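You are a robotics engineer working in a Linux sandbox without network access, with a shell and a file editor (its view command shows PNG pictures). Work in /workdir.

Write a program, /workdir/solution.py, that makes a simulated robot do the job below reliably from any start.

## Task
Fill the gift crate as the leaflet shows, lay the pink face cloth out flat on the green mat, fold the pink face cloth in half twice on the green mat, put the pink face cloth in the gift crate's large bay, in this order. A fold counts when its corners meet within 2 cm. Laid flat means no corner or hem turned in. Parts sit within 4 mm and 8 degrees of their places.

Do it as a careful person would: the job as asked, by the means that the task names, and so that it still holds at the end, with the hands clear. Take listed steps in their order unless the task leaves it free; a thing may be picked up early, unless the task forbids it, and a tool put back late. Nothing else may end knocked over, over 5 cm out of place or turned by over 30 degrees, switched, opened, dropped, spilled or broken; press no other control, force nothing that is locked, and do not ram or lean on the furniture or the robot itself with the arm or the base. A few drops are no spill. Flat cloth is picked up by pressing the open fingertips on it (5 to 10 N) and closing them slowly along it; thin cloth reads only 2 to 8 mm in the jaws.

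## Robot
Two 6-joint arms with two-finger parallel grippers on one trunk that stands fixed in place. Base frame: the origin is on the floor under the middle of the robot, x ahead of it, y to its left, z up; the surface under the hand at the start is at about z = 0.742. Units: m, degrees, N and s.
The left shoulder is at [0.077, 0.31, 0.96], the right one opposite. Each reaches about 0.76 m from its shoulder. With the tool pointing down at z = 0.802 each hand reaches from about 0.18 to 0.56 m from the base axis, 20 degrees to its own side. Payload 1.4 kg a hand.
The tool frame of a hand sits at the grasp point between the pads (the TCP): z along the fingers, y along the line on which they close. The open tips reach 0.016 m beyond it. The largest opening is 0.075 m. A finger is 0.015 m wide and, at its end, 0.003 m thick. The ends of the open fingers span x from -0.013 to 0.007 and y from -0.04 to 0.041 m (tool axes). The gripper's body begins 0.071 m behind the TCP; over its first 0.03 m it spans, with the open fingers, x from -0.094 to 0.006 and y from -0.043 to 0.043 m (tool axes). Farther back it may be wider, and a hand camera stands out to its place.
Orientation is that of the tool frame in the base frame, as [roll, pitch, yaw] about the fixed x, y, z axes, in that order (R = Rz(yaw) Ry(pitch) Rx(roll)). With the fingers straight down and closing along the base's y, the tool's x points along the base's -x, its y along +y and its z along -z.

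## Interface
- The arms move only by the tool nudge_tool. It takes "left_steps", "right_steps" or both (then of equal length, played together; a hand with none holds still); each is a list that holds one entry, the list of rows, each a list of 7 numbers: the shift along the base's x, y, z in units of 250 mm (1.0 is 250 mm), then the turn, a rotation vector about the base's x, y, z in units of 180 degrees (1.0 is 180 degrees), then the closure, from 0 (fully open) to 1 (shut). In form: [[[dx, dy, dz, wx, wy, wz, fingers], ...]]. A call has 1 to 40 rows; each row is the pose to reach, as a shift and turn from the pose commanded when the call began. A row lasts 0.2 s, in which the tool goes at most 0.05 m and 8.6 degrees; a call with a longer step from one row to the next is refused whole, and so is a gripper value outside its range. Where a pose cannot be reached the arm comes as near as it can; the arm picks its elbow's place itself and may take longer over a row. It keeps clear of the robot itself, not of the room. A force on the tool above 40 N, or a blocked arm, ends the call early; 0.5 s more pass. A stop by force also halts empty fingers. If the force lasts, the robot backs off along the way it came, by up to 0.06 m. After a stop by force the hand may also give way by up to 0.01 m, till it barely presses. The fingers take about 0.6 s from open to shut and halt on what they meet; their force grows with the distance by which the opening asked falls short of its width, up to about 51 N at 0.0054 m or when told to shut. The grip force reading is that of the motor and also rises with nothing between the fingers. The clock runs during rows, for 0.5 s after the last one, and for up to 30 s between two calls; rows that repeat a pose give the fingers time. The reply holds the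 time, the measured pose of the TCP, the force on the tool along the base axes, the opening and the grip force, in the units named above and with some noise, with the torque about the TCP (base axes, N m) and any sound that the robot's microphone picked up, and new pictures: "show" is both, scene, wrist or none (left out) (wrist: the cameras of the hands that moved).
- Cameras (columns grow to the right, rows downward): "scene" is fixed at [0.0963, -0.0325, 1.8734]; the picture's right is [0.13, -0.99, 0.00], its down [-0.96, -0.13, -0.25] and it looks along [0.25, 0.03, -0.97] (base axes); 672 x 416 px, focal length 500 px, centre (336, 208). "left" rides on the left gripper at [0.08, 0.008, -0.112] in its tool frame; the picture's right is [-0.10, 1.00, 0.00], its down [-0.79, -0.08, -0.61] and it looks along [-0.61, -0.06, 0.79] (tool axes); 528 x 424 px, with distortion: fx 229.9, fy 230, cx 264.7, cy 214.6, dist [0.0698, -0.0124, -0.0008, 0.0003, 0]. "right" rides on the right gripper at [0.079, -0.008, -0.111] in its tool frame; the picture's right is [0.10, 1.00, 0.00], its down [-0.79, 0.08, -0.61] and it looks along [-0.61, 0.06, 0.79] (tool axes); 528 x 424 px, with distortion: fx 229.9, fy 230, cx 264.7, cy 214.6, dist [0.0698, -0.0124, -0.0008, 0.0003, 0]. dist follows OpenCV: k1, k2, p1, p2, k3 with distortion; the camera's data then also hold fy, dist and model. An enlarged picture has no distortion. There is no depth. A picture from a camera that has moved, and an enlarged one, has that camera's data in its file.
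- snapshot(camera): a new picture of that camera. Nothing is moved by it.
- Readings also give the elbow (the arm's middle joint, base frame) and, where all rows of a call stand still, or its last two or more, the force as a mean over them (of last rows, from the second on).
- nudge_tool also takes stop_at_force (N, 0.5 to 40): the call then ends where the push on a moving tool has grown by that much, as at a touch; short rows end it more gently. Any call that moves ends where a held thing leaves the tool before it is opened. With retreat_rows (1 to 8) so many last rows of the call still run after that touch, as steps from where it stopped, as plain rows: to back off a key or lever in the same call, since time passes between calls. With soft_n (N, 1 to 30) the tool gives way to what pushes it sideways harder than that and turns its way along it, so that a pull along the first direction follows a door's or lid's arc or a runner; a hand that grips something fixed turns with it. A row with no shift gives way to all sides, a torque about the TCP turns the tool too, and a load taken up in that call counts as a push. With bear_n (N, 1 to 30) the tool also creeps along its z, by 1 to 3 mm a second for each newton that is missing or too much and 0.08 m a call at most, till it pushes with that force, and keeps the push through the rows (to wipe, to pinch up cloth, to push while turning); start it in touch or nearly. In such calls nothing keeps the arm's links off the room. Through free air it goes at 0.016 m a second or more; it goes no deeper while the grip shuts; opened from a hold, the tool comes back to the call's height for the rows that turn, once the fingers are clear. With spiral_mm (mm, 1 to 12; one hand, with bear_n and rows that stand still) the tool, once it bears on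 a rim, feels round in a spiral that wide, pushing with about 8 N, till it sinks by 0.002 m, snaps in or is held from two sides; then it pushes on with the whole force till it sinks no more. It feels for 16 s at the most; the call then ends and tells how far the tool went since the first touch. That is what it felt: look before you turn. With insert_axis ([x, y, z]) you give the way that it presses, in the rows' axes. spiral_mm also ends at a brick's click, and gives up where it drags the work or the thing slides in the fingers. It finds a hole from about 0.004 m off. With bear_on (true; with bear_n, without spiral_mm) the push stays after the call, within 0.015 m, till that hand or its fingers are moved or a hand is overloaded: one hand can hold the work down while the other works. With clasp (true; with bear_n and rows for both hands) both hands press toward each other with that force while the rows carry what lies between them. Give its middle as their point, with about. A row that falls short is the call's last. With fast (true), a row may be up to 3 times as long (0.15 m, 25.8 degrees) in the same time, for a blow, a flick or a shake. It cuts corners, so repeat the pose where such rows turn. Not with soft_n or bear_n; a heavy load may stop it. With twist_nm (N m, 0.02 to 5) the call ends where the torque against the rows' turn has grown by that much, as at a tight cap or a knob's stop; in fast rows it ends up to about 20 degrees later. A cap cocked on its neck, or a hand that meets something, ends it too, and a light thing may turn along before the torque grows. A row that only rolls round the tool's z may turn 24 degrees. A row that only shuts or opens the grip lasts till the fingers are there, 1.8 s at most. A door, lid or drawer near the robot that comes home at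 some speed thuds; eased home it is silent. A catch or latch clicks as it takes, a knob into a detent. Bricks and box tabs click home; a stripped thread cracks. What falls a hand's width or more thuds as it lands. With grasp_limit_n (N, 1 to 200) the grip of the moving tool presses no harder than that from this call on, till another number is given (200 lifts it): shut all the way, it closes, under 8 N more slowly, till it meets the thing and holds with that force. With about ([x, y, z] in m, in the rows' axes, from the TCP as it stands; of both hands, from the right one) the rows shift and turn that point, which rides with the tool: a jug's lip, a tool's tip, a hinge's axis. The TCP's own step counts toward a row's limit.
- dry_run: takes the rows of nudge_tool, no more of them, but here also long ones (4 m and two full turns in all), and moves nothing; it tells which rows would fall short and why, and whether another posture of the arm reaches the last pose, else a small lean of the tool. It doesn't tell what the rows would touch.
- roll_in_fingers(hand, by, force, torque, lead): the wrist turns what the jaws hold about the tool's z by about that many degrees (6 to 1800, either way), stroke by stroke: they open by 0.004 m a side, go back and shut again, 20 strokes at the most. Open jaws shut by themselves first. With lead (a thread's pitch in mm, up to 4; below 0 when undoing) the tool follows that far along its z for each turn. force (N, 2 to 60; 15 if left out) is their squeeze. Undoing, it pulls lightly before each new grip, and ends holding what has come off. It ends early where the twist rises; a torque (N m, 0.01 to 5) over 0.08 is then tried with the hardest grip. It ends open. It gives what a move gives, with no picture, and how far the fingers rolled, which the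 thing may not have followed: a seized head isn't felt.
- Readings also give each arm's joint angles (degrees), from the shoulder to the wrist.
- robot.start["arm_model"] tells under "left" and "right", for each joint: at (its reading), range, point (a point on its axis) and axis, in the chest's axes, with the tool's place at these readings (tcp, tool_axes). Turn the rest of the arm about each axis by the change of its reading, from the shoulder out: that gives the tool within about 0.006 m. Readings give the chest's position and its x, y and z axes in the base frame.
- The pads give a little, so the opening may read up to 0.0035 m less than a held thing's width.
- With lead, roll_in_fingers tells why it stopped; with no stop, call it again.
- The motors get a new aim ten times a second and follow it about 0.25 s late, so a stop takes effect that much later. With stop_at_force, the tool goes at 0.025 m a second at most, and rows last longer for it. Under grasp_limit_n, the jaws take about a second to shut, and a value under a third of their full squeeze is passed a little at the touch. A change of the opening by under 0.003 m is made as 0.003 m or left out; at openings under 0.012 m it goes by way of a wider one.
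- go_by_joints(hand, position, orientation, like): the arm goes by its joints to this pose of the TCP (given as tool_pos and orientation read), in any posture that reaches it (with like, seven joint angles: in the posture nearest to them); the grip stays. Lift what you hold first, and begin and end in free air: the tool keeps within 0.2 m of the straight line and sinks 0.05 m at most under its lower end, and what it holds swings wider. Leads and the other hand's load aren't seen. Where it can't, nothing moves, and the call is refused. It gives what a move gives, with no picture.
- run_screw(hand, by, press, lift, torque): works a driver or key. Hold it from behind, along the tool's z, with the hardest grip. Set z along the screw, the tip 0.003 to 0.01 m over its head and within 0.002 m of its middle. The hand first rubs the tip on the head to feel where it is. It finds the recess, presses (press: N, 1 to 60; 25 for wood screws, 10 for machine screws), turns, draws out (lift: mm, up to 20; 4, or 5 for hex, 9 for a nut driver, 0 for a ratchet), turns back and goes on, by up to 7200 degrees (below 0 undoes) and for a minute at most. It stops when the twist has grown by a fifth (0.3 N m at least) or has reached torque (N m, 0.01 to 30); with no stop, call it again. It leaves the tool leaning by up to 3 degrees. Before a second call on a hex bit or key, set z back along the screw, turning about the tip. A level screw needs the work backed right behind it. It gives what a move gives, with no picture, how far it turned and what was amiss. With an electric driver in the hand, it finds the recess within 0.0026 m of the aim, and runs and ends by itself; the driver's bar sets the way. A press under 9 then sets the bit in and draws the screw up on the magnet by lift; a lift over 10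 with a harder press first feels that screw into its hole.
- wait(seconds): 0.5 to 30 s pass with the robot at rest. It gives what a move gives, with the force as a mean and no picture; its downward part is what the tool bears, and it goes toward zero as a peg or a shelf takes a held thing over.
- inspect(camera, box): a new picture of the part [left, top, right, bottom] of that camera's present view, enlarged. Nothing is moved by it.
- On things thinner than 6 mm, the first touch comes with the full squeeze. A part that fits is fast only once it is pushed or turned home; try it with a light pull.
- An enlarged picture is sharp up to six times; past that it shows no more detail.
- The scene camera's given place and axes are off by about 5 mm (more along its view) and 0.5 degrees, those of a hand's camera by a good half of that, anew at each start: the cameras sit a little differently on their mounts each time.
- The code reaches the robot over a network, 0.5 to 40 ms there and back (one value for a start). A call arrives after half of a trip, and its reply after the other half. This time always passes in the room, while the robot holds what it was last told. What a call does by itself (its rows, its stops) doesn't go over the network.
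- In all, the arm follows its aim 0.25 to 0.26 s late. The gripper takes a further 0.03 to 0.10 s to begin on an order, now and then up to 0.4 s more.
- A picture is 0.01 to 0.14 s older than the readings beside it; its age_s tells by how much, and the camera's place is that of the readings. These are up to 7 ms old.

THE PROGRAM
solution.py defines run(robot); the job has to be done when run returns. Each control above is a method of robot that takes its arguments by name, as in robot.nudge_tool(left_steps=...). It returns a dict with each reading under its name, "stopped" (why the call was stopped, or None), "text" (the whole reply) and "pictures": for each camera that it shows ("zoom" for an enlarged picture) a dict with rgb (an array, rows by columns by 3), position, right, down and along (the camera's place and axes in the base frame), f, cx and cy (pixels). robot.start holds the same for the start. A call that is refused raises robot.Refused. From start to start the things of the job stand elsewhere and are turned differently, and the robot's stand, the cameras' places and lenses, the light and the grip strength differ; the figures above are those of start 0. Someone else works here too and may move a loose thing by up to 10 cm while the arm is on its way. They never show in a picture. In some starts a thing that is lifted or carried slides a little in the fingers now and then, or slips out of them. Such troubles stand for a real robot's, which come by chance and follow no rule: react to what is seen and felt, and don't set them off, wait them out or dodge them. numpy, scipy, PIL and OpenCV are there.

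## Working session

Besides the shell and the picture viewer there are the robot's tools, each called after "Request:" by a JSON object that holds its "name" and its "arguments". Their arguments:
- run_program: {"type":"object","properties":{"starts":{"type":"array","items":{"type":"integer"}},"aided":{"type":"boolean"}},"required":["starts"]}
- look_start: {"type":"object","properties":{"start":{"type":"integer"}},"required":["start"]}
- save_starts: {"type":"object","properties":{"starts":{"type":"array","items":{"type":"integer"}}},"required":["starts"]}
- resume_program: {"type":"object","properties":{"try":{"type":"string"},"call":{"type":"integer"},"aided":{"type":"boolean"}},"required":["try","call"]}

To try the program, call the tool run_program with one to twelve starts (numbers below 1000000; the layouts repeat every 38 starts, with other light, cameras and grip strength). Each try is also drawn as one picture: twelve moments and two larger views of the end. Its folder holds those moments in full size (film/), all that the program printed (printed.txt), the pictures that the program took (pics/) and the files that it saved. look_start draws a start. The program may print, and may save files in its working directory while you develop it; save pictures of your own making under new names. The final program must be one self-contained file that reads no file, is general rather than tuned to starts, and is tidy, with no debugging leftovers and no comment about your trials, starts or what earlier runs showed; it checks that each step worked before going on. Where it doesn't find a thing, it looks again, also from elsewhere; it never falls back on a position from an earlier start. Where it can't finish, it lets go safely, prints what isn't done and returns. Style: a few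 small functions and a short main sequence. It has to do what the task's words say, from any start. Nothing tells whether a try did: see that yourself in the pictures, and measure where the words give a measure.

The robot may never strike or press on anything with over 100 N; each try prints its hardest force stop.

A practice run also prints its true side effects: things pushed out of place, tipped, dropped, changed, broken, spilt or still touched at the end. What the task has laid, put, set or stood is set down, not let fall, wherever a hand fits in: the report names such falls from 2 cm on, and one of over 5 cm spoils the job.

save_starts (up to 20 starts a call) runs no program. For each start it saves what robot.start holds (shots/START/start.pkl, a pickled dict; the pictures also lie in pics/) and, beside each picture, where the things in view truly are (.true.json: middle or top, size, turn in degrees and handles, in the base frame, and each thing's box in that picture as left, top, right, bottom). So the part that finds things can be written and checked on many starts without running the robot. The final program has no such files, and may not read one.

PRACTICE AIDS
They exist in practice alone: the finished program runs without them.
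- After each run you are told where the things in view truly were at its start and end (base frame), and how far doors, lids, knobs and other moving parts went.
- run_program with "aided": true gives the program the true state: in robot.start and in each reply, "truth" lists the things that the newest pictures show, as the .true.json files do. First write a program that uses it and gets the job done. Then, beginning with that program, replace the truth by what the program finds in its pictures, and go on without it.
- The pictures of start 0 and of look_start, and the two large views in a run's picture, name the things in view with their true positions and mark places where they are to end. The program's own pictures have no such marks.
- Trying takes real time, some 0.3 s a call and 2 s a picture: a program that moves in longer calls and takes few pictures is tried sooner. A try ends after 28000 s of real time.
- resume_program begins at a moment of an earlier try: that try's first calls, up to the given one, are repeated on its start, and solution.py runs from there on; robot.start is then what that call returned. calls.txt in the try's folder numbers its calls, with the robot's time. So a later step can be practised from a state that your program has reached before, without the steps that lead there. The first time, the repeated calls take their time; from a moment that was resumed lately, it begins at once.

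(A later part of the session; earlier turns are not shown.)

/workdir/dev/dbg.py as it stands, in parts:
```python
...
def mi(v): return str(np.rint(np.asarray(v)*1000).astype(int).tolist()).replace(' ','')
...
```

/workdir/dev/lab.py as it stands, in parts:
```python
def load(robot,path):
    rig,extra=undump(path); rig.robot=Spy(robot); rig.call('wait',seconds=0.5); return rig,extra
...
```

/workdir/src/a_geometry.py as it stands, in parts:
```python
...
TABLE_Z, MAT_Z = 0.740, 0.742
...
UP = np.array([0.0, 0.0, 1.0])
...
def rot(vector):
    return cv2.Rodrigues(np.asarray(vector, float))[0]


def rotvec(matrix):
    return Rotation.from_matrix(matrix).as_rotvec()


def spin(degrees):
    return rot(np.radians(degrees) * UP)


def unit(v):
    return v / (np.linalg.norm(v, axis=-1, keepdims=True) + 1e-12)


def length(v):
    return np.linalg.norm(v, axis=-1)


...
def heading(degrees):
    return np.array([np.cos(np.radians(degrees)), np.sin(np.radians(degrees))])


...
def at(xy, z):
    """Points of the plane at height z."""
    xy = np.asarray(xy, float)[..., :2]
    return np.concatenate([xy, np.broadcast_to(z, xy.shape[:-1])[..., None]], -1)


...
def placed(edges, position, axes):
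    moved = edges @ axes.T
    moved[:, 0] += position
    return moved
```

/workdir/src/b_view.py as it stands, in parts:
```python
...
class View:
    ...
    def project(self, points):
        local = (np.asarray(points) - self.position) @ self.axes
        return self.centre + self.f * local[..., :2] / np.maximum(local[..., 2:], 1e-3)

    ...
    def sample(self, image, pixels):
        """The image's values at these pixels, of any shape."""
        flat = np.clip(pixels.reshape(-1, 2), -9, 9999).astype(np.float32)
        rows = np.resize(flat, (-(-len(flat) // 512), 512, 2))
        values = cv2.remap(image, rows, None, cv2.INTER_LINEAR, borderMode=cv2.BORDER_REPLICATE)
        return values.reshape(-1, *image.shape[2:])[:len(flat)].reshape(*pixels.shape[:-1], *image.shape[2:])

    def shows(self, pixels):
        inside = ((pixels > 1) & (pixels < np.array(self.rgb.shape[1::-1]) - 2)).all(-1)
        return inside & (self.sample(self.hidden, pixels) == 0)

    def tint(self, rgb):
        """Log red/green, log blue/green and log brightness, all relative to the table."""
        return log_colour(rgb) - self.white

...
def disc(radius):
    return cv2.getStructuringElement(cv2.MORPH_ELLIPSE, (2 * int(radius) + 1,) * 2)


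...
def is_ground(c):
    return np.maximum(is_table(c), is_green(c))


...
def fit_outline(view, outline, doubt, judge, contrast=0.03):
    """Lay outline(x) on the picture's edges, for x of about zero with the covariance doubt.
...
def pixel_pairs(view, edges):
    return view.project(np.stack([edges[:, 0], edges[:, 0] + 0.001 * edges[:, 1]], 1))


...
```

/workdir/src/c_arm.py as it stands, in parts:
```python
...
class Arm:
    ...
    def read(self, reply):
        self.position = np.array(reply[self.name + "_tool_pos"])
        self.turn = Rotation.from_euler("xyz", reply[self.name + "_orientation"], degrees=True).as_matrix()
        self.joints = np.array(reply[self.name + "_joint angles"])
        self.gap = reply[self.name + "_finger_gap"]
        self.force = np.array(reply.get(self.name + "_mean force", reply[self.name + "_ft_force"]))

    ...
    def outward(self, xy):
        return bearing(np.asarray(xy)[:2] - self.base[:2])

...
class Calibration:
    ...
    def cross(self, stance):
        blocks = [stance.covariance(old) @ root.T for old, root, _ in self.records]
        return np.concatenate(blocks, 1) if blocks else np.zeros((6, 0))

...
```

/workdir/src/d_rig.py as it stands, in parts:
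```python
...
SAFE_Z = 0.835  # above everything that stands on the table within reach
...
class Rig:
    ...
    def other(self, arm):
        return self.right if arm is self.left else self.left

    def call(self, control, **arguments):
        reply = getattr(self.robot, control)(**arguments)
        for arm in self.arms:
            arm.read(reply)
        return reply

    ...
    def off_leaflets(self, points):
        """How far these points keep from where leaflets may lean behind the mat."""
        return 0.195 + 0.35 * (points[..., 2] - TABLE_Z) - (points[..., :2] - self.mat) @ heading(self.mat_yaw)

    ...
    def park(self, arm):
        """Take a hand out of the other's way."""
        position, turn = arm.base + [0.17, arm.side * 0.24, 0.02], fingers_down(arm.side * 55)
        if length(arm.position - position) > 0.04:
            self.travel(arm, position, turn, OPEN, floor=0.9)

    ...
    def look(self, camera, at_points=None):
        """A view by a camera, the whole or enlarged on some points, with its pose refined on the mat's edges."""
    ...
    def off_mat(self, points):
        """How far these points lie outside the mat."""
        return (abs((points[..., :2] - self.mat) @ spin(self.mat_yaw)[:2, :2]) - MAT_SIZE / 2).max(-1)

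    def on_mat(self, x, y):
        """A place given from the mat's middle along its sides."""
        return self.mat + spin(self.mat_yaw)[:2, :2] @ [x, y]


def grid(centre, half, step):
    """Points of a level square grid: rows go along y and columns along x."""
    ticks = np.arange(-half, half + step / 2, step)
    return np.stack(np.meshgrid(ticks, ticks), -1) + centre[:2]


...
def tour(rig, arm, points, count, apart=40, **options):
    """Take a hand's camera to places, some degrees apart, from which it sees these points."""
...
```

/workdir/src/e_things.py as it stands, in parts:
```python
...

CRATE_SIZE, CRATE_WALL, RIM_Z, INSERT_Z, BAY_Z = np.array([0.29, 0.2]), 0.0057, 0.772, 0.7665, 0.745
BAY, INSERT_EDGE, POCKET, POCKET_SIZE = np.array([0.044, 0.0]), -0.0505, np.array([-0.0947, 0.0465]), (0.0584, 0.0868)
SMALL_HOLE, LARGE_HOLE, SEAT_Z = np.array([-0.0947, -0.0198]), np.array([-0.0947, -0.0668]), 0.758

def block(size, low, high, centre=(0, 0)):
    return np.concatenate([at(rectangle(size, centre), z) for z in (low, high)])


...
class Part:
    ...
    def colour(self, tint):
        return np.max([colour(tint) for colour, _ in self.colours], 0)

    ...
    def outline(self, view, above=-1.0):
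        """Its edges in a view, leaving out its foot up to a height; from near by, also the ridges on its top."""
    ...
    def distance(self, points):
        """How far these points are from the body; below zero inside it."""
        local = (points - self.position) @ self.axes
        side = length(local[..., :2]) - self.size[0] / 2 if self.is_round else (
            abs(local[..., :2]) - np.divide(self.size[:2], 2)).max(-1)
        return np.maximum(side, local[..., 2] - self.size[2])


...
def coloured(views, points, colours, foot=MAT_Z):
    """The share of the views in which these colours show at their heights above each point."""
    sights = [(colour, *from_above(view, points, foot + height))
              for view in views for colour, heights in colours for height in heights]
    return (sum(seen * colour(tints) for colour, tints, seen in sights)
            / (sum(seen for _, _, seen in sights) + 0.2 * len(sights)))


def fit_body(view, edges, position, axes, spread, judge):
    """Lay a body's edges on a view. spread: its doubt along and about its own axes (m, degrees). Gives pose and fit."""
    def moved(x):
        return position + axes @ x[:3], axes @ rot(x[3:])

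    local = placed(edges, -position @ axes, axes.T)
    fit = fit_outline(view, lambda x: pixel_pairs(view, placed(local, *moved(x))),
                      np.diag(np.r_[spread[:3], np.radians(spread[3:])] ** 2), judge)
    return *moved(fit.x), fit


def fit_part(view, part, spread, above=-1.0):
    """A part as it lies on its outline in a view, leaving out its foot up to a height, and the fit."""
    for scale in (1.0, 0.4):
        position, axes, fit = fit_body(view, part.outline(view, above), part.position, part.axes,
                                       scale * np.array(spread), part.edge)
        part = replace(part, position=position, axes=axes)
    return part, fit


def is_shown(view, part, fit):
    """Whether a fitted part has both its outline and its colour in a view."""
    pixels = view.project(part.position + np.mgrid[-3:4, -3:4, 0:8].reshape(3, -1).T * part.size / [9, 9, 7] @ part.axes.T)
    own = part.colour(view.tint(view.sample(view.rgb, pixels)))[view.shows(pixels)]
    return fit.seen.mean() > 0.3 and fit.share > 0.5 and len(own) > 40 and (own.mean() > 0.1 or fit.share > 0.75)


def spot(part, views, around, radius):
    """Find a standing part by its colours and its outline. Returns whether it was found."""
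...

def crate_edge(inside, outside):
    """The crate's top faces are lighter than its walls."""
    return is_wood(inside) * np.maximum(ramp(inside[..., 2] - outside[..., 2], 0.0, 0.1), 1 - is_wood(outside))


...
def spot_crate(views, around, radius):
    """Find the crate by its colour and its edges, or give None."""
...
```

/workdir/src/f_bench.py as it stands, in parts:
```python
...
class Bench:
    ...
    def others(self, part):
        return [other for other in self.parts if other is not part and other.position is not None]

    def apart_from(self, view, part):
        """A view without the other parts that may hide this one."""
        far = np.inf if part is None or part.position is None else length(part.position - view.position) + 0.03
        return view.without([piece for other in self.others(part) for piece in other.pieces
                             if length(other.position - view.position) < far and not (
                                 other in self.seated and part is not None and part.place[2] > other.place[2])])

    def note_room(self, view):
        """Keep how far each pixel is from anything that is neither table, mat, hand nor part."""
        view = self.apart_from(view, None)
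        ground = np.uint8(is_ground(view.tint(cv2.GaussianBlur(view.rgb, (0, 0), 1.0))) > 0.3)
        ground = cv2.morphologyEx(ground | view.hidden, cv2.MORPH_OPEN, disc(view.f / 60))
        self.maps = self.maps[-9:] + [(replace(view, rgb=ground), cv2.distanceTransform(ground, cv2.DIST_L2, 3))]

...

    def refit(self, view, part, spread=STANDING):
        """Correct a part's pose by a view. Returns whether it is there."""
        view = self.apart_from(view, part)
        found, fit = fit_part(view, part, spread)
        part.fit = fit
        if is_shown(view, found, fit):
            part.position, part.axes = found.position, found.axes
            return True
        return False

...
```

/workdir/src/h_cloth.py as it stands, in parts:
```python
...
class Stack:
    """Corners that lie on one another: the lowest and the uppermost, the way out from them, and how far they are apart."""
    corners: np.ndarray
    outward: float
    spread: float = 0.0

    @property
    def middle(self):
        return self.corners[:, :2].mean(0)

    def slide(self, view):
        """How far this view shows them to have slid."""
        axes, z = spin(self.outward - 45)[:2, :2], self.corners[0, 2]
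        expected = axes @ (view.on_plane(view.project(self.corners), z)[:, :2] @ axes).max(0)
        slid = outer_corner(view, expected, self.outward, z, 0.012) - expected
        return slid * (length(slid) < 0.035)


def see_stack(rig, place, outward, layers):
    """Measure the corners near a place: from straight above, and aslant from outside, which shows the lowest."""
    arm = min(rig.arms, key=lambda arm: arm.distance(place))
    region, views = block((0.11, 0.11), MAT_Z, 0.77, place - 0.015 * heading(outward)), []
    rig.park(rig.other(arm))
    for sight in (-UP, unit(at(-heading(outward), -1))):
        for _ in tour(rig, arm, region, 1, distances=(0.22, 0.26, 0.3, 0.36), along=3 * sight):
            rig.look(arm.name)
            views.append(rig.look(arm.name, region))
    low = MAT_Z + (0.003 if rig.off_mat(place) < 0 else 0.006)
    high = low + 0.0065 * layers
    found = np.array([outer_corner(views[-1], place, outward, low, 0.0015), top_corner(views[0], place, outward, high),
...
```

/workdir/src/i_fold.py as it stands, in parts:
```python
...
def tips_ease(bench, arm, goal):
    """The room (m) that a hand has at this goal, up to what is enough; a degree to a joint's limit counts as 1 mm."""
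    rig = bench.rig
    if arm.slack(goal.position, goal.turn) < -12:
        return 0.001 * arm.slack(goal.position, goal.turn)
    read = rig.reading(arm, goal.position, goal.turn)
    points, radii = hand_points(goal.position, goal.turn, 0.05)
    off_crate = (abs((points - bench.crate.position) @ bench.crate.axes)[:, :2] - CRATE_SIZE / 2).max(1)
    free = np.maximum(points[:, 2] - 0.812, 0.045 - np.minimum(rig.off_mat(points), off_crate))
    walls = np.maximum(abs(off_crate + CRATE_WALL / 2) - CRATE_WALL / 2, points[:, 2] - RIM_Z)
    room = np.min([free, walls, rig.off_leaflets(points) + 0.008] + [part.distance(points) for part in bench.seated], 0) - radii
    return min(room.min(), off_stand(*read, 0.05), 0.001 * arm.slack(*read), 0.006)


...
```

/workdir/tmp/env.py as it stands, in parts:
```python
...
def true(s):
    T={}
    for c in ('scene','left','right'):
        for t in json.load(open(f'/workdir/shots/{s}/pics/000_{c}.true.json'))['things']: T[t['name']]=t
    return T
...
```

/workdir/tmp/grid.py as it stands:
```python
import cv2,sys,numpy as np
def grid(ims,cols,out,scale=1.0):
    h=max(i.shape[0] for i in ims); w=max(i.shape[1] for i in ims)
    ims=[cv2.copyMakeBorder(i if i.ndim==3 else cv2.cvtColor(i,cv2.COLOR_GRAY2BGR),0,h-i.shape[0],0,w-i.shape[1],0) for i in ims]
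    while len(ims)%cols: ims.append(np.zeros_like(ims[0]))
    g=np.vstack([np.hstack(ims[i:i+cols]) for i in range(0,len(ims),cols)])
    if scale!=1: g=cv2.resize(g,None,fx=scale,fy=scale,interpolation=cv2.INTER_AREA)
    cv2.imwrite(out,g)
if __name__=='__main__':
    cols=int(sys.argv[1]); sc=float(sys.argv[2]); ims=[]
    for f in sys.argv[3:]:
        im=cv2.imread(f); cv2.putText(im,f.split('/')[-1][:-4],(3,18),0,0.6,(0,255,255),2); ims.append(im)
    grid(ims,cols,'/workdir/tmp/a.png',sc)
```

```bash
cd /workdir && cat src/g_parts.py dev/p1.py
```

```text
# ---------------------------------------------------------------- filling the crate

PAD = np.array([-0.002, 0.0, 0.008])  # the middle of the finger pads, in tool axes
ROOMY = 0.018


@dataclass
class Grasp:
    """A tool's pose in a part's frame, and the opening with which it comes and goes."""
    offset: np.ndarray
    turn: np.ndarray
    opening: float

    def on(self, position, axes):
        return position + axes @ self.offset, axes @ self.turn


@dataclass
class Plan:
    """How a hand takes a part, where it stands it, and how much room (m) that leaves."""
    score: float
    arm: Arm
    grasp: Grasp
    held: Grasp
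    position: np.ndarray
    axes: np.ndarray


def grasps(part, leans):
    """Ways to take a standing part, cheapest first: the cost, the grasp as the fingers close, and as they then hold it."""
    found = []
    for lean, spare in itertools.product(leans, (0.024, 0.013)):
        opening = min(part.size[0] + spare, OPEN)
        if part.is_round:
            ways = itertools.product(np.arange(0, 360, 15 if lean < 45 else 7.5), [0], [0], [0] if lean < 45 else [0, -0.006])
        elif len(leans) > 1 and opening == OPEN:
            ways = itertools.product((90, -90), (0, -12, 12, -22, 22), (0, -12, 12), (0, -0.02, 0.02))
        else:
            ways = itertools.product((90, -90), [0], [0], [0])
        for yaw, askew, roll, along in ways:
            turn = fingers_down(yaw, lean)
            held = Grasp(at(along * heading(yaw), part.grip) - turn @ PAD, turn, opening)
            twist = spin(askew) @ rot(np.radians(roll) * at(heading(yaw), 0))
            pad = held.offset + turn @ PAD
            closing = Grasp(pad - twist @ turn @ PAD, twist @ turn, opening)
            cost = (1e-4 * abs(lean) + 2e-4 * abs(askew) + 5e-4 * abs(roll) + 0.2 * (0.024 - spare)
                    + abs(along) * (0.7 if part.is_round else 0.1))
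            found.append((cost, closing, held))
    return sorted(found, key=lambda way: way[0])


def ease(bench, arm, part, grasp, position, axes):
    """The room (m) that a hand has for this grasp of a part at this pose, less a toll for nearing the joints' limits."""
    tool, turn = grasp.on(position, axes)
    if arm.slack(tool, turn) < -8:
        return -1.0
    read = bench.rig.reading(arm, tool, turn)
    slack = min(arm.slack(*read), arm.slack(read[0] + 0.04 * UP, read[1]))
    points, radii = hand_points(tool, turn, grasp.opening)
    room = min((bench.room(points + np.multiply.outer([0, 0.02, 0.045], UP)[:, None], part) - radii).min(),
               2 * ((points[:, 2] - radii).min() - TABLE_Z) + 0.006, 0.7 * off_stand(*read, grasp.opening) + 0.002, ROOMY)
    return room - 0.0007 * max(9 - slack, 0) - 0.004 * max(-slack, 0) - 1e-5 * abs(arm.inverse(*read)[6])


def best_plan(bench, arm, part, leans, position, yaws):
    """The easiest way for a hand to take a part and stand it at a position, turned to one of these yaws."""
    best, known = Plan(-1.0, arm, None, None, position, None), {}
    for cost, closing, held in grasps(part, leans):
        if ROOMY - cost <= best.score:
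            break
        taking = ease(bench, arm, part, closing, part.position, level(part.axes))
        for axes in map(spin, yaws if taking - cost > best.score else []):
            key = np.rint(1000 * np.r_[(axes @ held.turn).ravel(), axes @ held.offset, held.opening]).astype(int).tobytes()
            if key not in known:
                known[key] = ease(bench, arm, part, held, position, axes)
            score = min(taking, known[key]) - cost + 0.2 * (max(taking, known[key]) - ROOMY)
            if score > best.score:
                best = Plan(score, arm, closing, held, position, axes)
    return best


def crate_plan(bench, part):
    """How the right hand puts a part in its place."""
    yaws = bearing(bench.crate.axes[:, 0]) + np.arange(0, 360, 15 if part.is_round else 180)
    return best_plan(bench, bench.rig.right, part, [0], bench.crate.place(part.place), yaws)


def relay_places(bench, part):
    """Level, free places that both hands reach, the roomiest first."""
    rig = bench.rig
    points = grid(np.array([0.4, 0.0]), 0.3, 0.015).reshape(-1, 2)
    beyond = rig.off_mat(points)
    points = at(points, np.where(beyond < 0, MAT_Z, TABLE_Z))
    right, left = (length(points[:, :2] - arm.base[:2]) for arm in (rig.right, rig.left))
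    score = (np.minimum(bench.room(points + 0.004 * UP, part), max(part.size[:2]) / 2 + 0.03)
             - 0.15 * np.maximum(left - 0.45, 0) - np.maximum(right - 0.45, 0) - 0.5 * np.maximum(0.25 - points[:, 0], 0)
             - (abs(beyond) < max(part.size[:2]) / 2 + 0.004) - 0.001 * (left + right))
    places = []
    for i in np.argsort(-score)[:150]:
        if all(length(points[i] - place) > 0.04 for place in places):
            places.append(points[i])
    return places[:4]


def relay_plan(bench, part):
    """How the left hand brings a part to where the right hand can take it."""
    plans = []
    for place in relay_places(bench, part):
        yaws = bearing(part.axes[:, 0]) + np.arange(0, 360, 15)
        if not part.is_round:
            grasp = [held for _, _, held in grasps(part, [0])]
            eases = np.array([max(ease(bench, bench.rig.right, part, one, place, spin(yaw)) for one in grasp) for yaw in yaws])
            yaws = yaws[eases > eases.max() - 0.003]
        plans.append(best_plan(bench, bench.rig.left, part, (-10, 0, 10, 20, 30, 38, 45, 50, 54, 58), place, yaws))
        if plans[-1].score > 0.008:
            break
    return max(plans, key=lambda plan: plan.score)


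def lower(rig, arm, depth, force=5):
    """Go straight down till the hand meets something. Returns how much of the depth is left."""
    end = arm.position - depth * UP
    for limit in (force, 2 * force):
        start = arm.position[2]
        stopped = rig.shift(arm, end - arm.position, stop_at_force=limit)
        if not stopped or arm.position[2] - end[2] < 0.004 or start - arm.position[2] < 0.001:
            break
    return arm.position[2] - end[2]


def holds(arm, part):
    return abs(arm.gap - part.size[0] + 0.002) < 0.006


def let_go(rig, arm, opening, rise):
    rig.fingers(arm, opening, rows=3)
    rig.shift(arm, rise * UP)


def take(bench, part, plan):
    """Pick a part up. Returns how it sits in the hand, or None if it was missed or has been moved."""
    rig, arm, grasp = bench.rig, plan.arm, plan.grasp
    expected, axes, rise = part.position, level(part.axes), part.size[2] - part.grip + 0.04
    rig.park(rig.other(arm))
    rig.travel(arm, *grasp.on(expected + rise * UP, axes), grasp.opening)
    view = rig.look(arm.name)
    there = bench.refit(view, part)
    note(rig, f'hover {there} {mm(part.position - expected)}', view, part)
    if not there or length(part.position - expected) > 0.015:
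        part.position = None
        spot(part, [bench.apart_from(view, part)], expected, 0.13)
        return None
    axes = axes if part.is_round else level(part.axes)
    tool, turn = grasp.on(part.position, axes)
    rig.settle({arm: Goal(tool + (rise - 0.025) * UP, turn)}, 0.002)
    rig.go(arm, tool, turn, stop_at_force=8)
    short = rig.pose(arm)[0][2] - tool[2]
    if short > 0.004:
        short = lower(rig, arm, short, 8)
    note(rig, 'down %s' % mm(rig.pose(arm)[0] - tool), None, None)
    if short < 0.007:
        rig.fingers(arm, 0, rows=4)
    if not holds(arm, part) or arm.opening > 0:
        let_go(rig, arm, grasp.opening, rise)
        return None
    now, now_turn = rig.pose(arm)
    offset = plan.held.offset + plan.held.turn @ ((now - tool) @ turn * [1, 0, 1])
    return Grasp(offset, plan.held.turn, grasp.opening)


def in_hand(rig, arm, part, grasp):
    """Take a held part's pose from the hand's."""
    tool, turn = rig.pose(arm)
    part.axes = turn @ grasp.turn.T
    part.position = tool - part.axes @ grasp.offset


def look_at_held(bench, arm, part, grasp, enlarged=False):
    """A view of a held part, which gets the pose that this grasp gives it."""
    in_hand(bench.rig, arm, part, grasp)
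    frame = block(np.add(part.size[:2], 0.03), 0, part.size[2]) @ part.axes.T + part.position
    view = bench.rig.look(arm.name, frame if enlarged else None)
    if not holds(arm, part):
        raise Trouble(f"the {part.name} slipped out of the fingers")
    in_hand(bench.rig, arm, part, grasp)
    return view


def measured_hold(bench, arm, part, grasp):
    """The grasp as an enlarged picture shows it."""
    view = bench.apart_from(look_at_held(bench, arm, part, grasp, enlarged=True), part)
    found, fit = fit_part(view, part, LOOSE * ([1, 1, 1, 0.05, 0.05, 0.01] if part.is_round else 1))
    for spread in (LOOSE, 3 * LOOSE):
        slid, better = fit_part(view, part, spread) if fit.score < 0.85 else (found, fit)
        if better.score > fit.score + 0.12:
            found, fit = slid, better
    if is_shown(view, found, fit):
        part.position, part.axes = found.position, found.axes
    tool, turn = bench.rig.pose(arm)
    new = Grasp(part.axes.T @ (tool - part.position), part.axes.T @ turn, grasp.opening)
    part.fit = fit
    note(bench.rig, f'held {mm(new.offset - grasp.offset)} {np.degrees(rotvec(new.turn @ grasp.turn.T)).round(1)}', view, part)
    return new


def carry(bench, arm, part, grasp, position, axes):
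    """Take a held part over everything on the table to this pose."""
    tool, turn = grasp.on(position, axes)
    hang = position[2] - lowest(tool, turn)
    bench.rig.travel(arm, tool, turn, floor=SAFE_Z - min(hang, 0), speed=0.18)


def stand(bench, part, plan, grasp):
    """Set a held part down on the table."""
    rig, arm = bench.rig, plan.arm
    axes = level(plan.axes @ plan.held.turn @ grasp.turn.T)
    carry(bench, arm, part, grasp, plan.position + 0.03 * UP, axes)
    grasp = measured_hold(bench, arm, part, grasp)
    rig.settle({arm: Goal(*grasp.on(plan.position + 0.01 * UP, axes))}, 0.002)
    left = lower(rig, arm, 0.015)
    tool, turn = rig.pose(arm)
    part.axes = level(turn @ grasp.turn.T)
    part.position = at(tool - part.axes @ grasp.offset, plan.position[2])
    note(rig, f'stood left {left:.4f}', None, part)
    let_go(rig, arm, grasp.opening, part.size[2] - part.grip + 0.03)


def aim(bench, arm, part, grasp):
    """Look at a held part over its place. Returns its way there, or None if it has slid in the fingers."""
    view = look_at_held(bench, arm, part, grasp)
    if not (bench.refit_crate(view, 0.003) or bench.refit_crate(view, 0.02)):
        raise Trouble("the crate is not where it was")
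    way = bench.crate.place(part.place) - part.position
    note(bench.rig, f' aim {mm(way)} crate {bench.fit.met.sum()} {bench.fit.share:.2f} z {bench.crate.position[2]:.4f} f {arm.force.round(0)}', None, None)
    return None if bench.has_left(view, part, FIXED) else way


def lower_in(bench, arm, part, grasp, yaw):
    """Lower a held part into its place, correcting by sight on the way down. Returns whether it is home."""
    rig, depth = bench.rig, max(INSERT_Z - part.place[2], 0)
    for height in (0.02, 0.006, 0.003, 0.003, 0.003, 0.003):
        axes = bench.crate.axes @ spin(yaw) if height > 0.003 else part.axes
        tool, turn = grasp.on(bench.crate.place(part.place) + (depth + height) * UP, axes)
        rig.move({arm: [Goal(tool + max(height, 0.005) * UP, turn), Goal(tool)]}, 0.1,
                 **({"stop_at_force": 12} if height < 0.02 else {}))
        way = aim(bench, arm, part, grasp)
        if way is None:
            return False
        if -way[2] < depth + 0.007 and length(way[:2]) < (0.0007 if depth else 0.0015):
            break
    for _ in range(3):
        before = way[2]
        rig.shift(arm, way * [0.5, 0.5, 1] - 0.001 * UP, stop_at_force=10)
        way = aim(bench, arm, part, grasp)
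        if way is None or way[2] > -0.001 or way[2] < before + 0.001:
            break
    return way is not None and way[2] > -0.0055 and length(way[:2]) < 0.003


def insert(bench, part, plan, grasp):
    """Put a held part in its place in the crate."""
    rig, arm = bench.rig, plan.arm
    yaw = bearing((plan.axes @ plan.held.turn @ grasp.turn.T)[:, 0]) - bearing(bench.crate.axes[:, 0])
    yaw = yaw if part.is_round else 180 * round(yaw / 180)
    for _ in range(4):
        carry(bench, arm, part, grasp, bench.crate.place(part.place + [0.09, 0, 0.05]), bench.crate.axes @ spin(yaw))
        grasp = measured_hold(bench, arm, part, grasp)
        if lower_in(bench, arm, part, grasp, yaw):
            break
    let_go(rig, arm, min(grasp.opening, part.size[0] + 0.01), part.size[2] - part.grip + 0.03)


def is_seated(bench, arm, part):
    """Whether the hand's camera shows a part in its place."""
    view = bench.rig.look(arm.name)
    bench.refit_crate(view)
    part.position, part.axes = bench.crate.place(part.place), bench.crate.axes
    return not bench.has_left(view, part, (0.001, 0.001, 0.0007, 0.5, 0.5, 1))


def make_room_at_crate(bench):
    """Where the crate stands too close to the robot for the hand to fit in between, ease it a little farther off."""
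    rig, arm, moved = bench.rig, bench.rig.right, 0.0
    for _ in range(3):
        turn = bench.crate.axes @ fingers_down(-90)
        lack = 0.006 - off_stand(*rig.reading(arm, bench.crate.place(at(POCKET, 0.78)), turn), 0.068)
        if lack < 0.002 or moved > 0.033:
            return
        before, ahead = bench.crate.position, bench.crate.axes[:, 0]
        start = bench.crate.place(np.array([0.112, 0, 0.757 + TIP]))
        rig.park(rig.left)
        rig.travel(arm, start + 0.03 * UP, bench.crate.axes @ fingers_down(0), 0.05)
        if not bench.refit_crate(rig.look(arm.name), 0.01):
            return
        push = min(lack + 0.004, 0.038 - moved)
        start = bench.crate.place(np.array([0.112, 0, 0.757 + TIP]))
        rig.go(arm, start, stop_at_force=10)
        rig.go(arm, start + (0.016 + push) * ahead, stop_at_force=15)
        rig.move({arm: [Goal(start + push * ahead), Goal(start + push * ahead + 0.06 * UP - 0.05 * ahead)]}, 0.1)
        bench.crate.position = before + push * ahead
        ok = bench.refit_crate(rig.look(arm.name), 0.01)
        moved += (bench.crate.position - before) @ ahead
        note(rig, f'crate lack {lack:.4f} moved {moved:.4f} {ok}', None, None)


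def put_in_crate(bench, part):
    """One step on a part's way: to where the right hand reaches it, or from there into its place."""
    plan = crate_plan(bench, part)
    direct = plan.score > 0.004 or (plan.score > -0.01 and bench.rig.right.distance(part.position) < 0.47)
    if not direct:
        plan = relay_plan(bench, part)
    note(bench.rig, f'PLAN {part.name} {plan.arm.name} {plan.score:.4f} at {mm(plan.position)} ' + (plan.grasp and f'yaw {bearing(-(part.axes @ plan.grasp.turn)[:, 0]):.0f}->{bearing(-(plan.axes @ plan.grasp.turn)[:, 0]):.0f} lean {np.degrees(np.arccos(-plan.grasp.turn[2, 2])):.0f} gap {plan.grasp.opening}' or ''), None, None)
    if plan.grasp is None:
        raise Trouble(f"the {part.name} is out of reach")
    grasp = take(bench, part, plan)
    if grasp and direct:
        insert(bench, part, plan, grasp)
        if is_seated(bench, plan.arm, part):
            bench.seated.append(part)
    elif grasp:
        stand(bench, part, plan, grasp)


def fill_crate(bench):
    bench.survey(bench.parts)
    make_room_at_crate(bench)
    for part in bench.parts:
        for attempt in range(6):
            if part.position is None:
                bench.survey([other for other in bench.parts if other not in bench.seated], attempt)
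            elif part not in bench.seated:
                put_in_crate(bench, part)
        if part not in bench.seated:
            raise Trouble(f"the {part.name} is not in its place")
@guarded
def run(robot):
    rig=Rig(Spy(robot)); find_mat(rig); rig.look('scene'); bench=Bench(rig)
    try: fill_crate(bench)
    except Trouble as t: print('TROUBLE',t)
    rig.park(rig.right); bench.maps=[]; save_state(rig,'filled',bench)
```

```bash
cd /workdir && ls runs/026_start1 | head -30 | tr '\n' ' '; echo; for s in 026_start1 026_start3 026_start10 026_start12 024_start6; do echo "== $s"; grep -n -B4 -A1 "left the" runs/$s/log.txt | cut -c1-200; tail -7 runs/$s/calls.txt | cut -c1-160; done; python3 - <<'E'
import pickle
s=pickle.load(open('shots/0/start.pkl','rb'))
print(s['arm_model']['left']['range'], s['arm_model']['right']['range'])
E
```

```text
calls.txt filled.pkl film film.png log.txt pics printed.txt solution.py v034_hover.jpg v041_held.jpg v050_hover.jpg v056_held.jpg v059_left.jpg v062_left.jpg v065_left.jpg v068_left.jpg v071_left.jpg v075_left.jpg v079_hover.jpg v088_held.jpg v098_hover.jpg v105_held.jpg v108_left.jpg v111_left.jpg v114_left.jpg v117_left.jpg v121_left.jpg v125_hover.jpg 
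== 026_start1
38-121   191   left? 0.94 0.96 [0.1, -0.3, 0.4] [-1.  -0.6 -0.1] err [-0.1, 1.8, 0.1] tilt 0
39-121   191 PLAN bath oil vial left 0.0177 at [250.0, 0.0, 742.0] yaw 45->-60 lean 0 gap 0.048
40-125   200 hover True [-0.1, 0.1, -0.6] err [0.8, -0.1, 0.3] tilt 0 fit 1.0/0.95
41-129   205 down [-1.5, -0.4, 2.8]
42:  TEXT 131 nudge_tool stopped in row 6 (left hand): the held thing left the tool; the commanded pose is now the measured one
43-STATE filled call 133
127 202.1 s nudge_tool
128 202.8 s nudge_tool
129 205.3 s nudge_tool
130 207.2 s nudge_tool
131 208.9 s nudge_tool
132 209.9 s wait
133 209.9 s inspect
== 026_start3
1- 30    39 PLAN soap dish left 0.0052 at [250.0, 0.0, 742.0] yaw -27->33 lean 0 gap 0.075
2- 34    55 hover True [0.4, 0.4, 1.6] err [-0.1, 0.8, 3.1] tilt 0 fit 1.0/0.97
3- 36    58 down [0.8, 0.2, -0.6]
4:  TEXT 38 nudge_tool stopped in row 5 (left hand): the held thing left the tool; the commanded pose is now the measured one
5-STATE filled call 40
34 55.3 s inspect
35 56.4 s nudge_tool
36 57.8 s nudge_tool
37 59.6 s nudge_tool
38 61.7 s nudge_tool
39 62.7 s wait
40 62.7 s inspect
== 026_start10
46-148   237 stood left 0.0083 fit 0.4/0.92
47-150   240 PLAN bath oil vial right 0.0132 at [228.4, -381.5, 755.0] yaw 105->-90 lean 0 gap 0.037
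48-154   252 hover True [12.0, 4.7, 1.1] err [2.8, -0.5, 1.1] tilt 0 fit 0.9/0.96
49-157   256 down [-0.4, 1.3, 1.0]
50:  TEXT 162 nudge_tool stopped in row 1 (right hand): the held thing left the tool; the commanded pose is now the measured one
51-STATE filled call 162
156 253.4 s nudge_tool
157 256.0 s nudge_tool
158 257.7 s nudge_tool
159 264.4 s nudge_tool
160 265.4 s wait
161 265.5 s inspect
162 266.2 s nudge_tool
== 026_start12
30-110   171 stood left 0.0043 fit 0.9/0.94
31-112   174 PLAN round soap right 0.0048 at [262.0, -290.4, 780.6] yaw 89->-92 lean 0 gap 0.075
32-116   187 hover True [-0.6, 3.5, -1.3] err [-0.6, 4.8, -1.3] tilt 0 fit 1.0/1.00
33-118   190 down [0.6, 0.6, -0.6]
34:  TEXT 120 nudge_tool stopped in row 12 (right hand): the held thing left the tool; the commanded pose is now the measured one
35-STATE filled call 123
117 188.3 s nudge_tool
118 189.9 s nudge_tool
119 191.6 s nudge_tool
120 195.1 s nudge_tool
121 196.1 s wait
122 196.1 s inspect
123 200.4 s nudge_tool
== 024_start6
246-465   538 seated? True [0.5, 7.5, -0.1] tilt 2.1 askew 0.0 err [-8.5, 4.4, 0.2] tilt 0 fit 0.8/0.78
247-465   538 PLAN salt jar right 0.0172 at [251.7, -272.3, 758.3] yaw -61->89 lean 0 gap 0.066
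248-468   546 hover True [-0.7, 0.3, 0.8] err [-9.0, 4.6, 1.0] tilt 0 fit 0.8/0.67
249-471   550 down [2.1, -0.5, 2.5]
250:  TEXT 473 nudge_tool stopped in row 5 (right hand): the held thing left the tool; the commanded pose is now the measured one
251-STATE filled call 476
470 548.1 s nudge_tool
471 550.2 s nudge_tool
472 552.1 s nudge_tool
473 553.7 s nudge_tool
474 554.7 s wait
475 554.7 s inspect
476 557.3 s nudge_tool
[[-148.0, 173.0], [-88.0, 118.0], [0.0, 0.0], [2.0, 175.0], [-88.0, 88.0], [2.0, 178.0], [-118.0, 118.0]] [[-148.0, 173.0], [-88.0, 118.0], [0.0, 0.0], [2.0, 175.0], [-88.0, 88.0], [2.0, 178.0], [-118.0, 118.0]]
```

```bash
cd /workdir && cat tmp/env.py && cat tmp/t8.py && python3 - <<'E'
import json,glob,numpy as np
exec(open('tmp/env.py').read())
for s in range(0,38,2):
    T=true(s)
    c=T.get('pink face cloth'); m=np.array(T['green mat']['top'][:2])
    if s==0: print({k:v for k,v in c.items() if k not in('box',)})
    if c: print(s,mi(m),c['top_z'],mi(np.array(c['own_corners'])[:,:2]-m))
E
```

```text
import glob,json,sys,pickle
sys.path.insert(0,'/workdir/tmp')
for f in sorted(glob.glob('/workdir/src/*.py')): exec(compile(open(f).read(),f,'exec'))
exec(open('/workdir/dev/dbg.py').read())
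from grid import grid as montage
def true(s):
    T={}
    for c in ('scene','left','right'):
        for t in json.load(open(f'/workdir/shots/{s}/pics/000_{c}.true.json'))['things']: T[t['name']]=t
    return T
def bgr(v): return np.ascontiguousarray(v.rgb[:,:,::-1]).clip(0,255).astype(np.uint8)
def dots(im,P,col=(0,255,0),r=1):
    for p in np.reshape(P,(-1,2)):
        if abs(p).max()<5000: cv2.circle(im,tuple(np.rint(p*16).astype(int)),int(r*16),col,-1,cv2.LINE_AA,4)
    return im
def survey(s):
    rig,V=undump(f'/workdir/runs/019_start{s}/survey.pkl'); m=at(rig.mat,MAT_Z)
    for c,v,j in V: v.rgb=v.rgb.astype(np.float32); v.position=m+(v.position-m)*1.0102
    T=true(s); off=rig.mat-(np.array(T["gift crate's large bay"]['top'][:2])+[-0.019,0.325])
    return rig,V,T,off
exec(open('/workdir/tmp/env.py').read())
import time
class F:
    def __init__(s,n): s.start=pickle.load(open(f'/workdir/shots/{n}/start.pkl','rb'))
for s in range(38):
    T=true(s); rig=Rig(F(s)); rig.mat=np.array(T["gift crate's large bay"]['top'][:2])+[-0.019,0.325]; b=Bench(rig)
    b.crate=Crate(at(np.maximum(rig.mat+[-.025,-.325],[.335,-9]),RIM_Z),np.eye(3))
    for p in b.parts:
        t=T.get(p.name)
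        if t: p.position=at(t['centre'][:2],0.741); p.axes=spin(t['yaw']+90)
    obs=[Part('sign',(0.01,0.13,0.075),0,0,0,0,at(rig.on_mat(.075,.425),.74)),Part('tray',(0.15,0.151,0.02),0,0,0,0,at(rig.on_mat(-.08,.425),.74)),Part('cl',(0.22,0.3,0.04),0,0,0,0,at(rig.on_mat(.04,0),.74))]
    b.room=lambda P,part:np.min([o.distance(P) for o in obs+b.others(part)],0)
    out=''
    for p in b.parts:
        if p.position is None: continue
        pl=relay_plan(b,p)
        d=lambda pl,p:f'{pl.score*1000:.0f} yaw {bearing(-(p.axes @ pl.grasp.turn)[:, 0]):.0f}->{bearing(-(pl.axes @ pl.held.turn)[:, 0]):.0f} lean {np.degrees(np.arccos(-pl.held.turn[2, 2])):.0f} roll {np.degrees(pl.grasp.turn[2,1]):.0f}'
        if pl.score<0.003: out+=f' | {p.name[-4:]} {p.position[:2].round(2)} r {rig.left.distance(p.position):.2f} L {pl.grasp and d(pl,p)}'
        if pl.grasp:
            p.position,p.axes=pl.position,pl.axes; pl=crate_plan(b,p)
            if pl.score<0.003: out+=f' | {p.name[-4:]} R {pl.grasp and d(pl,p)}'
        p.position,p.axes=b.crate.place(p.place),b.crate.axes; b.seated.append(p)
    if out: print(s,out,flush=True)
{'name': 'pink face cloth', 'centre': [0.452, -0.106, 0.763], 'corners': [[0.386, -0.025, 0.765], [0.478, -0.242, 0.745], [0.518, -0.208, 0.75], [0.531, -0.034, 0.746]], 'top_z': 0.799, 'own_corners': [[0.458, -0.034, 0.746], [0.4, -0.115, 0.745], [0.478, -0.242, 0.745], [0.531, -0.034, 0.746]], 'lies_open': 0.34}
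0 [433,-75] 0.799 [[25,41],[-33,-40],[45,-167],[98,41]]
2 [433,-25] 0.801 [[0,20],[-66,-46],[7,-182],[56,30]]
4 [383,-25] 0.8 [[-15,91],[-45,-9],[69,-105],[45,112]]
6 [383,125] 0.8 [[49,106],[-19,42],[55,-101],[85,115]]
8 [483,-25] 0.797 [[-15,54],[-79,-8],[0,-154],[81,49]]
10 [333,-25] 0.799 [[22,96],[-41,32],[47,-107],[91,112]]
12 [383,-25] 0.799 [[-12,96],[-72,21],[4,-115],[34,104]]
14 [433,-25] 0.8 [[4,105],[-38,8],[68,-99],[65,119]]
16 [383,75] 0.801 [[57,147],[1,64],[91,-53],[123,151]]
18 [383,75] 0.8 [[-5,91],[-27,-8],[100,-82],[62,123]]
20 [433,-75] 0.799 [[19,83],[-58,27],[-4,-131],[78,70]]
22 [433,-75] 0.799 [[-63,92],[-75,-8],[53,-84],[6,124]]
24 [433,25] 0.799 [[59,65],[3,-27],[94,-142],[131,65]]Traceback (most recent call last):
  File "<stdin>", line 5, in <module>
KeyError: 'green mat'
```

```bash
cd /workdir && cp -r src src_1100 && python3 - <<'E'
import re
def sub(path, old, new, count=1):
    s=open(path).read(); assert old in s,(path,old[:60]); open(path,'w').write(s.replace(old,new,count))
# geometry
sub('src/a_geometry.py','''def unit(v):''','''def tipped(degrees):
    return rot([np.radians(degrees), 0, 0])


def towards(start, end):
    """The least turn that takes one direction to another."""
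    normal = np.cross(start, end)
    return rot(unit(normal) * np.arctan2(length(normal), start @ end))


def unit(v):''')
# rig
sub('src/d_rig.py','''    def call(self, control''','''    def nearer(self, place):
        return min(self.arms, key=lambda arm: arm.distance(place))

    def call(self, control''')
open('src/d_rig.py','a').write('''

def look_along(rig, region, ways):
    """Whole and enlarged views of a region by the nearer hand: from straight above, and aslant along these bearings."""
    arm, distances = rig.nearer(region.mean(0)), np.ptp(region[:, 0]) + np.array([0.11, 0.15, 0.19, 0.25])
    rig.park(rig.other(arm))
    views = [(rig.look(arm.name), rig.look(arm.name, region)) for sight in [-UP] + [unit(at(heading(way), -1)) for way in ways]
             for _ in tour(rig, arm, region, 1, distances=distances, along=3 * sight)]
    return [whole for whole, _ in views], [enlarged for _, enlarged in views]
''')
# things
sub('src/e_things.py','''    @property
    def pieces(self):
        return [piece @ self.axes.T + self.position for piece in self.shape]
''','''    @property
    def is_lying(self):
        return abs(self.axes[2, 2]) < 0.7

    @property
    def pieces(self):
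        return [piece @ self.axes.T + self.position for piece in self.shape]

    @property
    def heights(self):
        return np.concatenate(self.pieces)[:, 2]

    @property
    def middle(self):
        return self.along(self.size[2] / 2)

    def along(self, height):
        """A point of its own upright axis."""
        return self.position + height * self.axes[:, 2]

    def posed(self, middle, axes):
        return replace(self, position=middle - self.size[2] / 2 * axes[:, 2], axes=axes)
''')
sub('src/e_things.py','''        return np.maximum(side, local[..., 2] - self.size[2])''','''        return np.maximum(side, abs(local[..., 2] - self.size[2] / 2) - self.size[2] / 2)''')
sub('src/e_things.py','''    """Lay a body's edges on a view. spread: its doubt along and about its own axes (m, degrees). Gives pose and fit."""
    def moved(x):
        return position + axes @ x[:3], axes @ rot(x[3:])

    local = placed(edges, -position @ axes, axes.T)
    fit = fit_outline(view, lambda x: pixel_pairs(view, placed(local, *moved(x))),
                      np.diag(np.r_[spread[:3], np.radians(spread[3:])] ** 2), judge)
''','''    """Lay a body's edges on a view. Gives its pose and the fit."""
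    def moved(x):
        return position + x[:3], rot(x[3:]) @ axes

    local = placed(edges, -position @ axes, axes.T)
    fit = fit_outline(view, lambda x: pixel_pairs(view, placed(local, *moved(x))), variances(spread), judge)
''')
sub('src/e_things.py','''def fit_body(''','''def variances(spread):
    """The covariance of a pose that is in doubt by so many metres along, and degrees about, the base's axes."""
    return np.diag(np.r_[spread[:3], np.radians(spread[3:])] ** 2)


def fit_body(''')
sub('src/e_things.py','''        position, axes, fit = fit_body(view, part.outline(view, above), part.position, part.axes,
                                       scale * np.array(spread), part.edge)
        part = replace(part, position=position, axes=axes)
''','''        middle, axes, fit = fit_body(view, part.outline(view, above), part.middle, part.axes, scale * np.array(spread), part.edge)
        part = part.posed(middle, axes)
''')
sub('src/e_things.py','''def crate_edge(''','''def colour_spots(part, views, around, radius):
    """The points in space round which the views agree best on a part's main colour."""
    points, heights = grid(around, radius, 0.004), TABLE_Z + np.arange(0.005, 0.08, 0.007)
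    shares = np.array([coloured(views, points, [(part.colours[0][0], (0,))], z) for z in heights]) ** 3
    scores = ndimage.gaussian_filter(shares, (1, 2, 2)) - ndimage.gaussian_filter(shares, (1, 12, 12))
    peaks = np.argwhere((scores == ndimage.maximum_filter(scores, (23, 21, 21))) & (scores > 0.03))
    return [at(points[i, j], heights[k]) for k, i, j in sorted(peaks, key=lambda cell: -scores[tuple(cell)])[:3]]


def fit_in_views(views, part, spread):
    """A part as it lies on its outlines in several views, and a score for that."""
    weights, pull, score = np.linalg.inv(variances(spread)), np.zeros(6), 0.0
    for view in views:
        found, fit = fit_part(view, part, spread)
        if is_shown(view, found, fit):
            weight = fit.information @ np.linalg.inv(np.eye(6) + variances([0.002] * 3 + [1.5] * 3) @ fit.information)
            weights, score = weights + weight, score + fit.score / len(views)
            pull += weight @ np.r_[found.middle - part.middle, rotvec(found.axes @ part.axes.T)]
    move = np.linalg.solve(weights, pull)
    return part.posed(part.middle + move[:3], rot(move[3:]) @ part.axes), score


def pose_near(part, views, place):
    """Find how a part stands or lies whose main colour shows round a point. Returns whether it was found."""
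    counts = {0: 1, 40: 6, 90: 12, 180: 1} if part.is_round else {0: 12, 90: 12, 180: 12}
    turns = [spin(360 * i / count) @ tipped(tip) for tip, count in counts.items() for i in range(count)
             if part.is_round or tip == 90 or 2 * i < count]
    guesses = [replace(part, position=place - np.mean(part.colours[0][1]) * axes[:, 2], axes=axes) for axes in turns]
    for kept, spread in ((4, [0.006] * 3 + [12] * 3), (3, [0.004] * 3 + [6] * 3), (1, [0.002] * 3 + [1.5] * 3)):
        fits = [fit_in_views(views, guess, spread) for guess in guesses]
        fits = sorted(fits, key=lambda fit: -fit[1] - 0.03 * fit[0].axes[2, 2])[:kept]
        guesses = [found for found, _ in fits]
    found, score = fits[0]
    if score > 0.35:
        part.position, part.axes = found.position, found.axes
    return score > 0.35


def crate_edge(''')
E
grep -n "see_stack" -A16 src/h_cloth.py | head -5
```

```text
143:def see_stack(rig, place, outward, layers):
144-    """Measure the corners near a place: from straight above, and aslant from outside, which shows the lowest."""
145-    arm = min(rig.arms, key=lambda arm: arm.distance(place))
146-    region, views = block((0.11, 0.11), MAT_Z, 0.77, place - 0.015 * heading(outward)), []
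147-    rig.park(rig.other(arm))
```

```bash
cd /workdir && python3 - <<'E'
def sub(path, old, new, count=1):
    s=open(path).read(); assert old in s,(path,old[:60]); open(path,'w').write(s.replace(old,new,count))
sub('src/e_things.py','''BAY, INSERT_EDGE, POCKET, POCKET_SIZE = np.array([0.044, 0.0]), -0.0505, np.array([-0.0947, 0.0465]), (0.0584, 0.0868)
''','''BAY, BAY_SIZE, INSERT_EDGE = np.array([0.044, 0.0]), np.array([0.189, 0.189]), -0.0505
POCKET, POCKET_SIZE = np.array([-0.0947, 0.0465]), (0.0584, 0.0868)
''')
sub('src/e_things.py','''RIM_Z, INSERT_Z, BAY_Z = np.array([0.29, 0.2]), 0.0057, 0.772, 0.7665, 0.745''','''RIM_Z, INSERT_Z = np.array([0.29, 0.2]), 0.0057, 0.772, 0.7665''')
s=open('src/f_bench.py').read()
a=s.index('    def note_room'); b=s.index('    def refit(self')
s=s[:a]+'''    def room_map(self, view):
        """A view in which each pixel tells how far it is from anything that is neither table, mat, hand nor part."""
        view = self.apart_from(view, None)
        ground = np.uint8(is_ground(view.tint(cv2.GaussianBlur(view.rgb, (0, 0), 1.0))) > 0.3)
        ground = cv2.morphologyEx(ground | view.hidden, cv2.MORPH_OPEN, disc(view.f / 60))
        return replace(view, rgb=cv2.distanceTransform(ground, cv2.DIST_L2, 3) - cv2.distanceTransform(1 - ground, cv2.DIST_L2, 3))

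    def room(self, points, part):
        """How far these points are at least from everything but this part, which may lie in a hollow of the cloth."""
        seen, z = np.full(points.shape[:-1], -np.inf), points[..., 2]
        for view in self.maps:
            pixels, depth = view.project(points), (points - view.position) @ view.axes[:, 2]
            seen = np.where(view.shows(pixels), np.maximum(seen, view.sample(view.rgb, pixels) * depth / view.f), seen)
        hollow = part.heights.min() + 0.4 * (length((points - part.middle)[..., :2]) - part.size[0] / 2 - 0.01)
        top = np.where(self.rig.off_mat(points) < 0, np.minimum(hollow, SAFE_Z - 0.03), SAFE_Z - 0.01)
        room = np.maximum(np.where(np.isinf(seen), 0.012, seen), np.minimum(z - top, self.rig.off_leaflets(points)))
        local = ((points - self.crate.position) @ self.crate.axes)[..., :2]
        in_crate = np.where(local[..., 0] < INSERT_EDGE, 3 * (z - INSERT_Z + 0.006),
                            np.maximum(z - RIM_Z, (BAY_SIZE / 2 - abs(local - BAY)).min(-1)))
        beyond = (abs(local) - CRATE_SIZE / 2).max(-1)
        room = np.where(beyond < 0.02, np.maximum(in_crate, beyond if self.crate.covers(part) < 0 else -1), room)
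        return np.min([room] + [other.distance(points) for other in self.others(part)], 0)

    def survey(self, wanted, attempt=0):
        """Look round for the crate and these parts, by each hand's camera and the fixed one."""
        rig, views = self.rig, []
        lane = at([rig.on_mat(x, y) for x in (-0.15, 0.05, 0.3) for y in (0.15, 0.36)] + [rig.on_mat(-0.1, 0)], MAT_Z)
        middle = at([rig.on_mat(x, y) for x in (-0.17, 0.15) for y in (0.15, -0.2, -0.42)], MAT_Z)
        for arm, points, count in ((rig.left, lane, 4), (rig.right, middle, 3)):
            rig.park(rig.other(arm))
            views += [rig.look(arm.name) for _ in tour(rig, arm, points, count, apart=35 + 10 * attempt)]
        views.append(rig.look("scene", np.r_[lane, middle]))
        for part in wanted:
            part.position = None
        for part in wanted:
            spot(part, [self.apart_from(view, part) for view in views], rig.on_mat(0.05, 0.05), 0.48)
        self.crate = spot_crate([self.apart_from(view, None) for view in views[-4:]], rig.on_mat(0, -0.2), 0.5) or self.crate
        for part in wanted:
            if part.position is None:
                self.identify(part, views, rig.mat, 0.7)
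        self.maps = [self.room_map(view) for view in views]

    def look_round(self, place, size):
        way = self.rig.nearer(place).outward(place)
        return look_along(self.rig, block((size, size), TABLE_Z, 0.82, place[:2]), [way - 50, way + 50])

    def identify(self, part, views, around, radius):
        """Find a part however it lies: by its colour in these views, then by its outline from near by."""
        for place in colour_spots(part, [self.apart_from(view, part) for view in views], around, radius):
            near = [self.apart_from(view, part) for view in self.look_round(place, 0.11)[1]]
            found = any(pose_near(part, near, point) for point in colour_spots(part, near, place, 0.06)[:1])
            note_found(self.rig, part, place, views, near)
            if found:
                return

    def search(self, part, around):
        """Look for a part that has fallen or been moved near this place."""
        part.position = None
        self.identify(part, self.look_round(around, 0.2)[0], around, 0.35)

'''+s[b:]
s=s.replace('''max(in_crate, beyond if self.crate.covers(part) < 0 else -1)''','XX')
s=s.replace('''        beyond = (abs(local) - CRATE_SIZE / 2).max(-1)
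        room = np.where(beyond < 0.02, np.maximum(in_crate, beyond if self.crate.covers(part) < 0 else -1), room)
''','''        beside = self.crate.beyond(points) if self.crate.beyond(part.middle) > 0 else -1
        room = np.where(self.crate.beyond(points) < 0.02, np.maximum(in_crate, beside), room)
''')
open('src/f_bench.py','w').write(s)
sub('src/e_things.py','''    @property
    def pieces(self):
        return [self.place(block(CRATE_SIZE, TABLE_Z, RIM_Z))]
''','''    def beyond(self, points):
        """How far these points lie outside its walls, seen from above."""
        return (abs((points - self.position) @ self.axes)[..., :2] - CRATE_SIZE / 2).max(-1)
''')
sub('src/i_fold.py','''    off_crate = (abs((points - bench.crate.position) @ bench.crate.axes)[:, :2] - CRATE_SIZE / 2).max(1)
''','''    off_crate = bench.crate.beyond(points)
''')
sub('src/h_cloth.py','''    arm = min(rig.arms, key=lambda arm: arm.distance(place))
    region, views = block((0.11, 0.11), MAT_Z, 0.77, place - 0.015 * heading(outward)), []
    rig.park(rig.other(arm))
    for sight in (-UP, unit(at(-heading(outward), -1))):
        for _ in tour(rig, arm, region, 1, distances=(0.22, 0.26, 0.3, 0.36), along=3 * sight):
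            rig.look(arm.name)
            views.append(rig.look(arm.name, region))
''','''    views = look_along(rig, block((0.11, 0.11), MAT_Z, 0.77, place - 0.015 * heading(outward)), [outward + 180])[1]
''')
E
grep -n "crate.pieces\|BAY_Z" src/*.py dev/dbg.py
```

```text
(no output)
```

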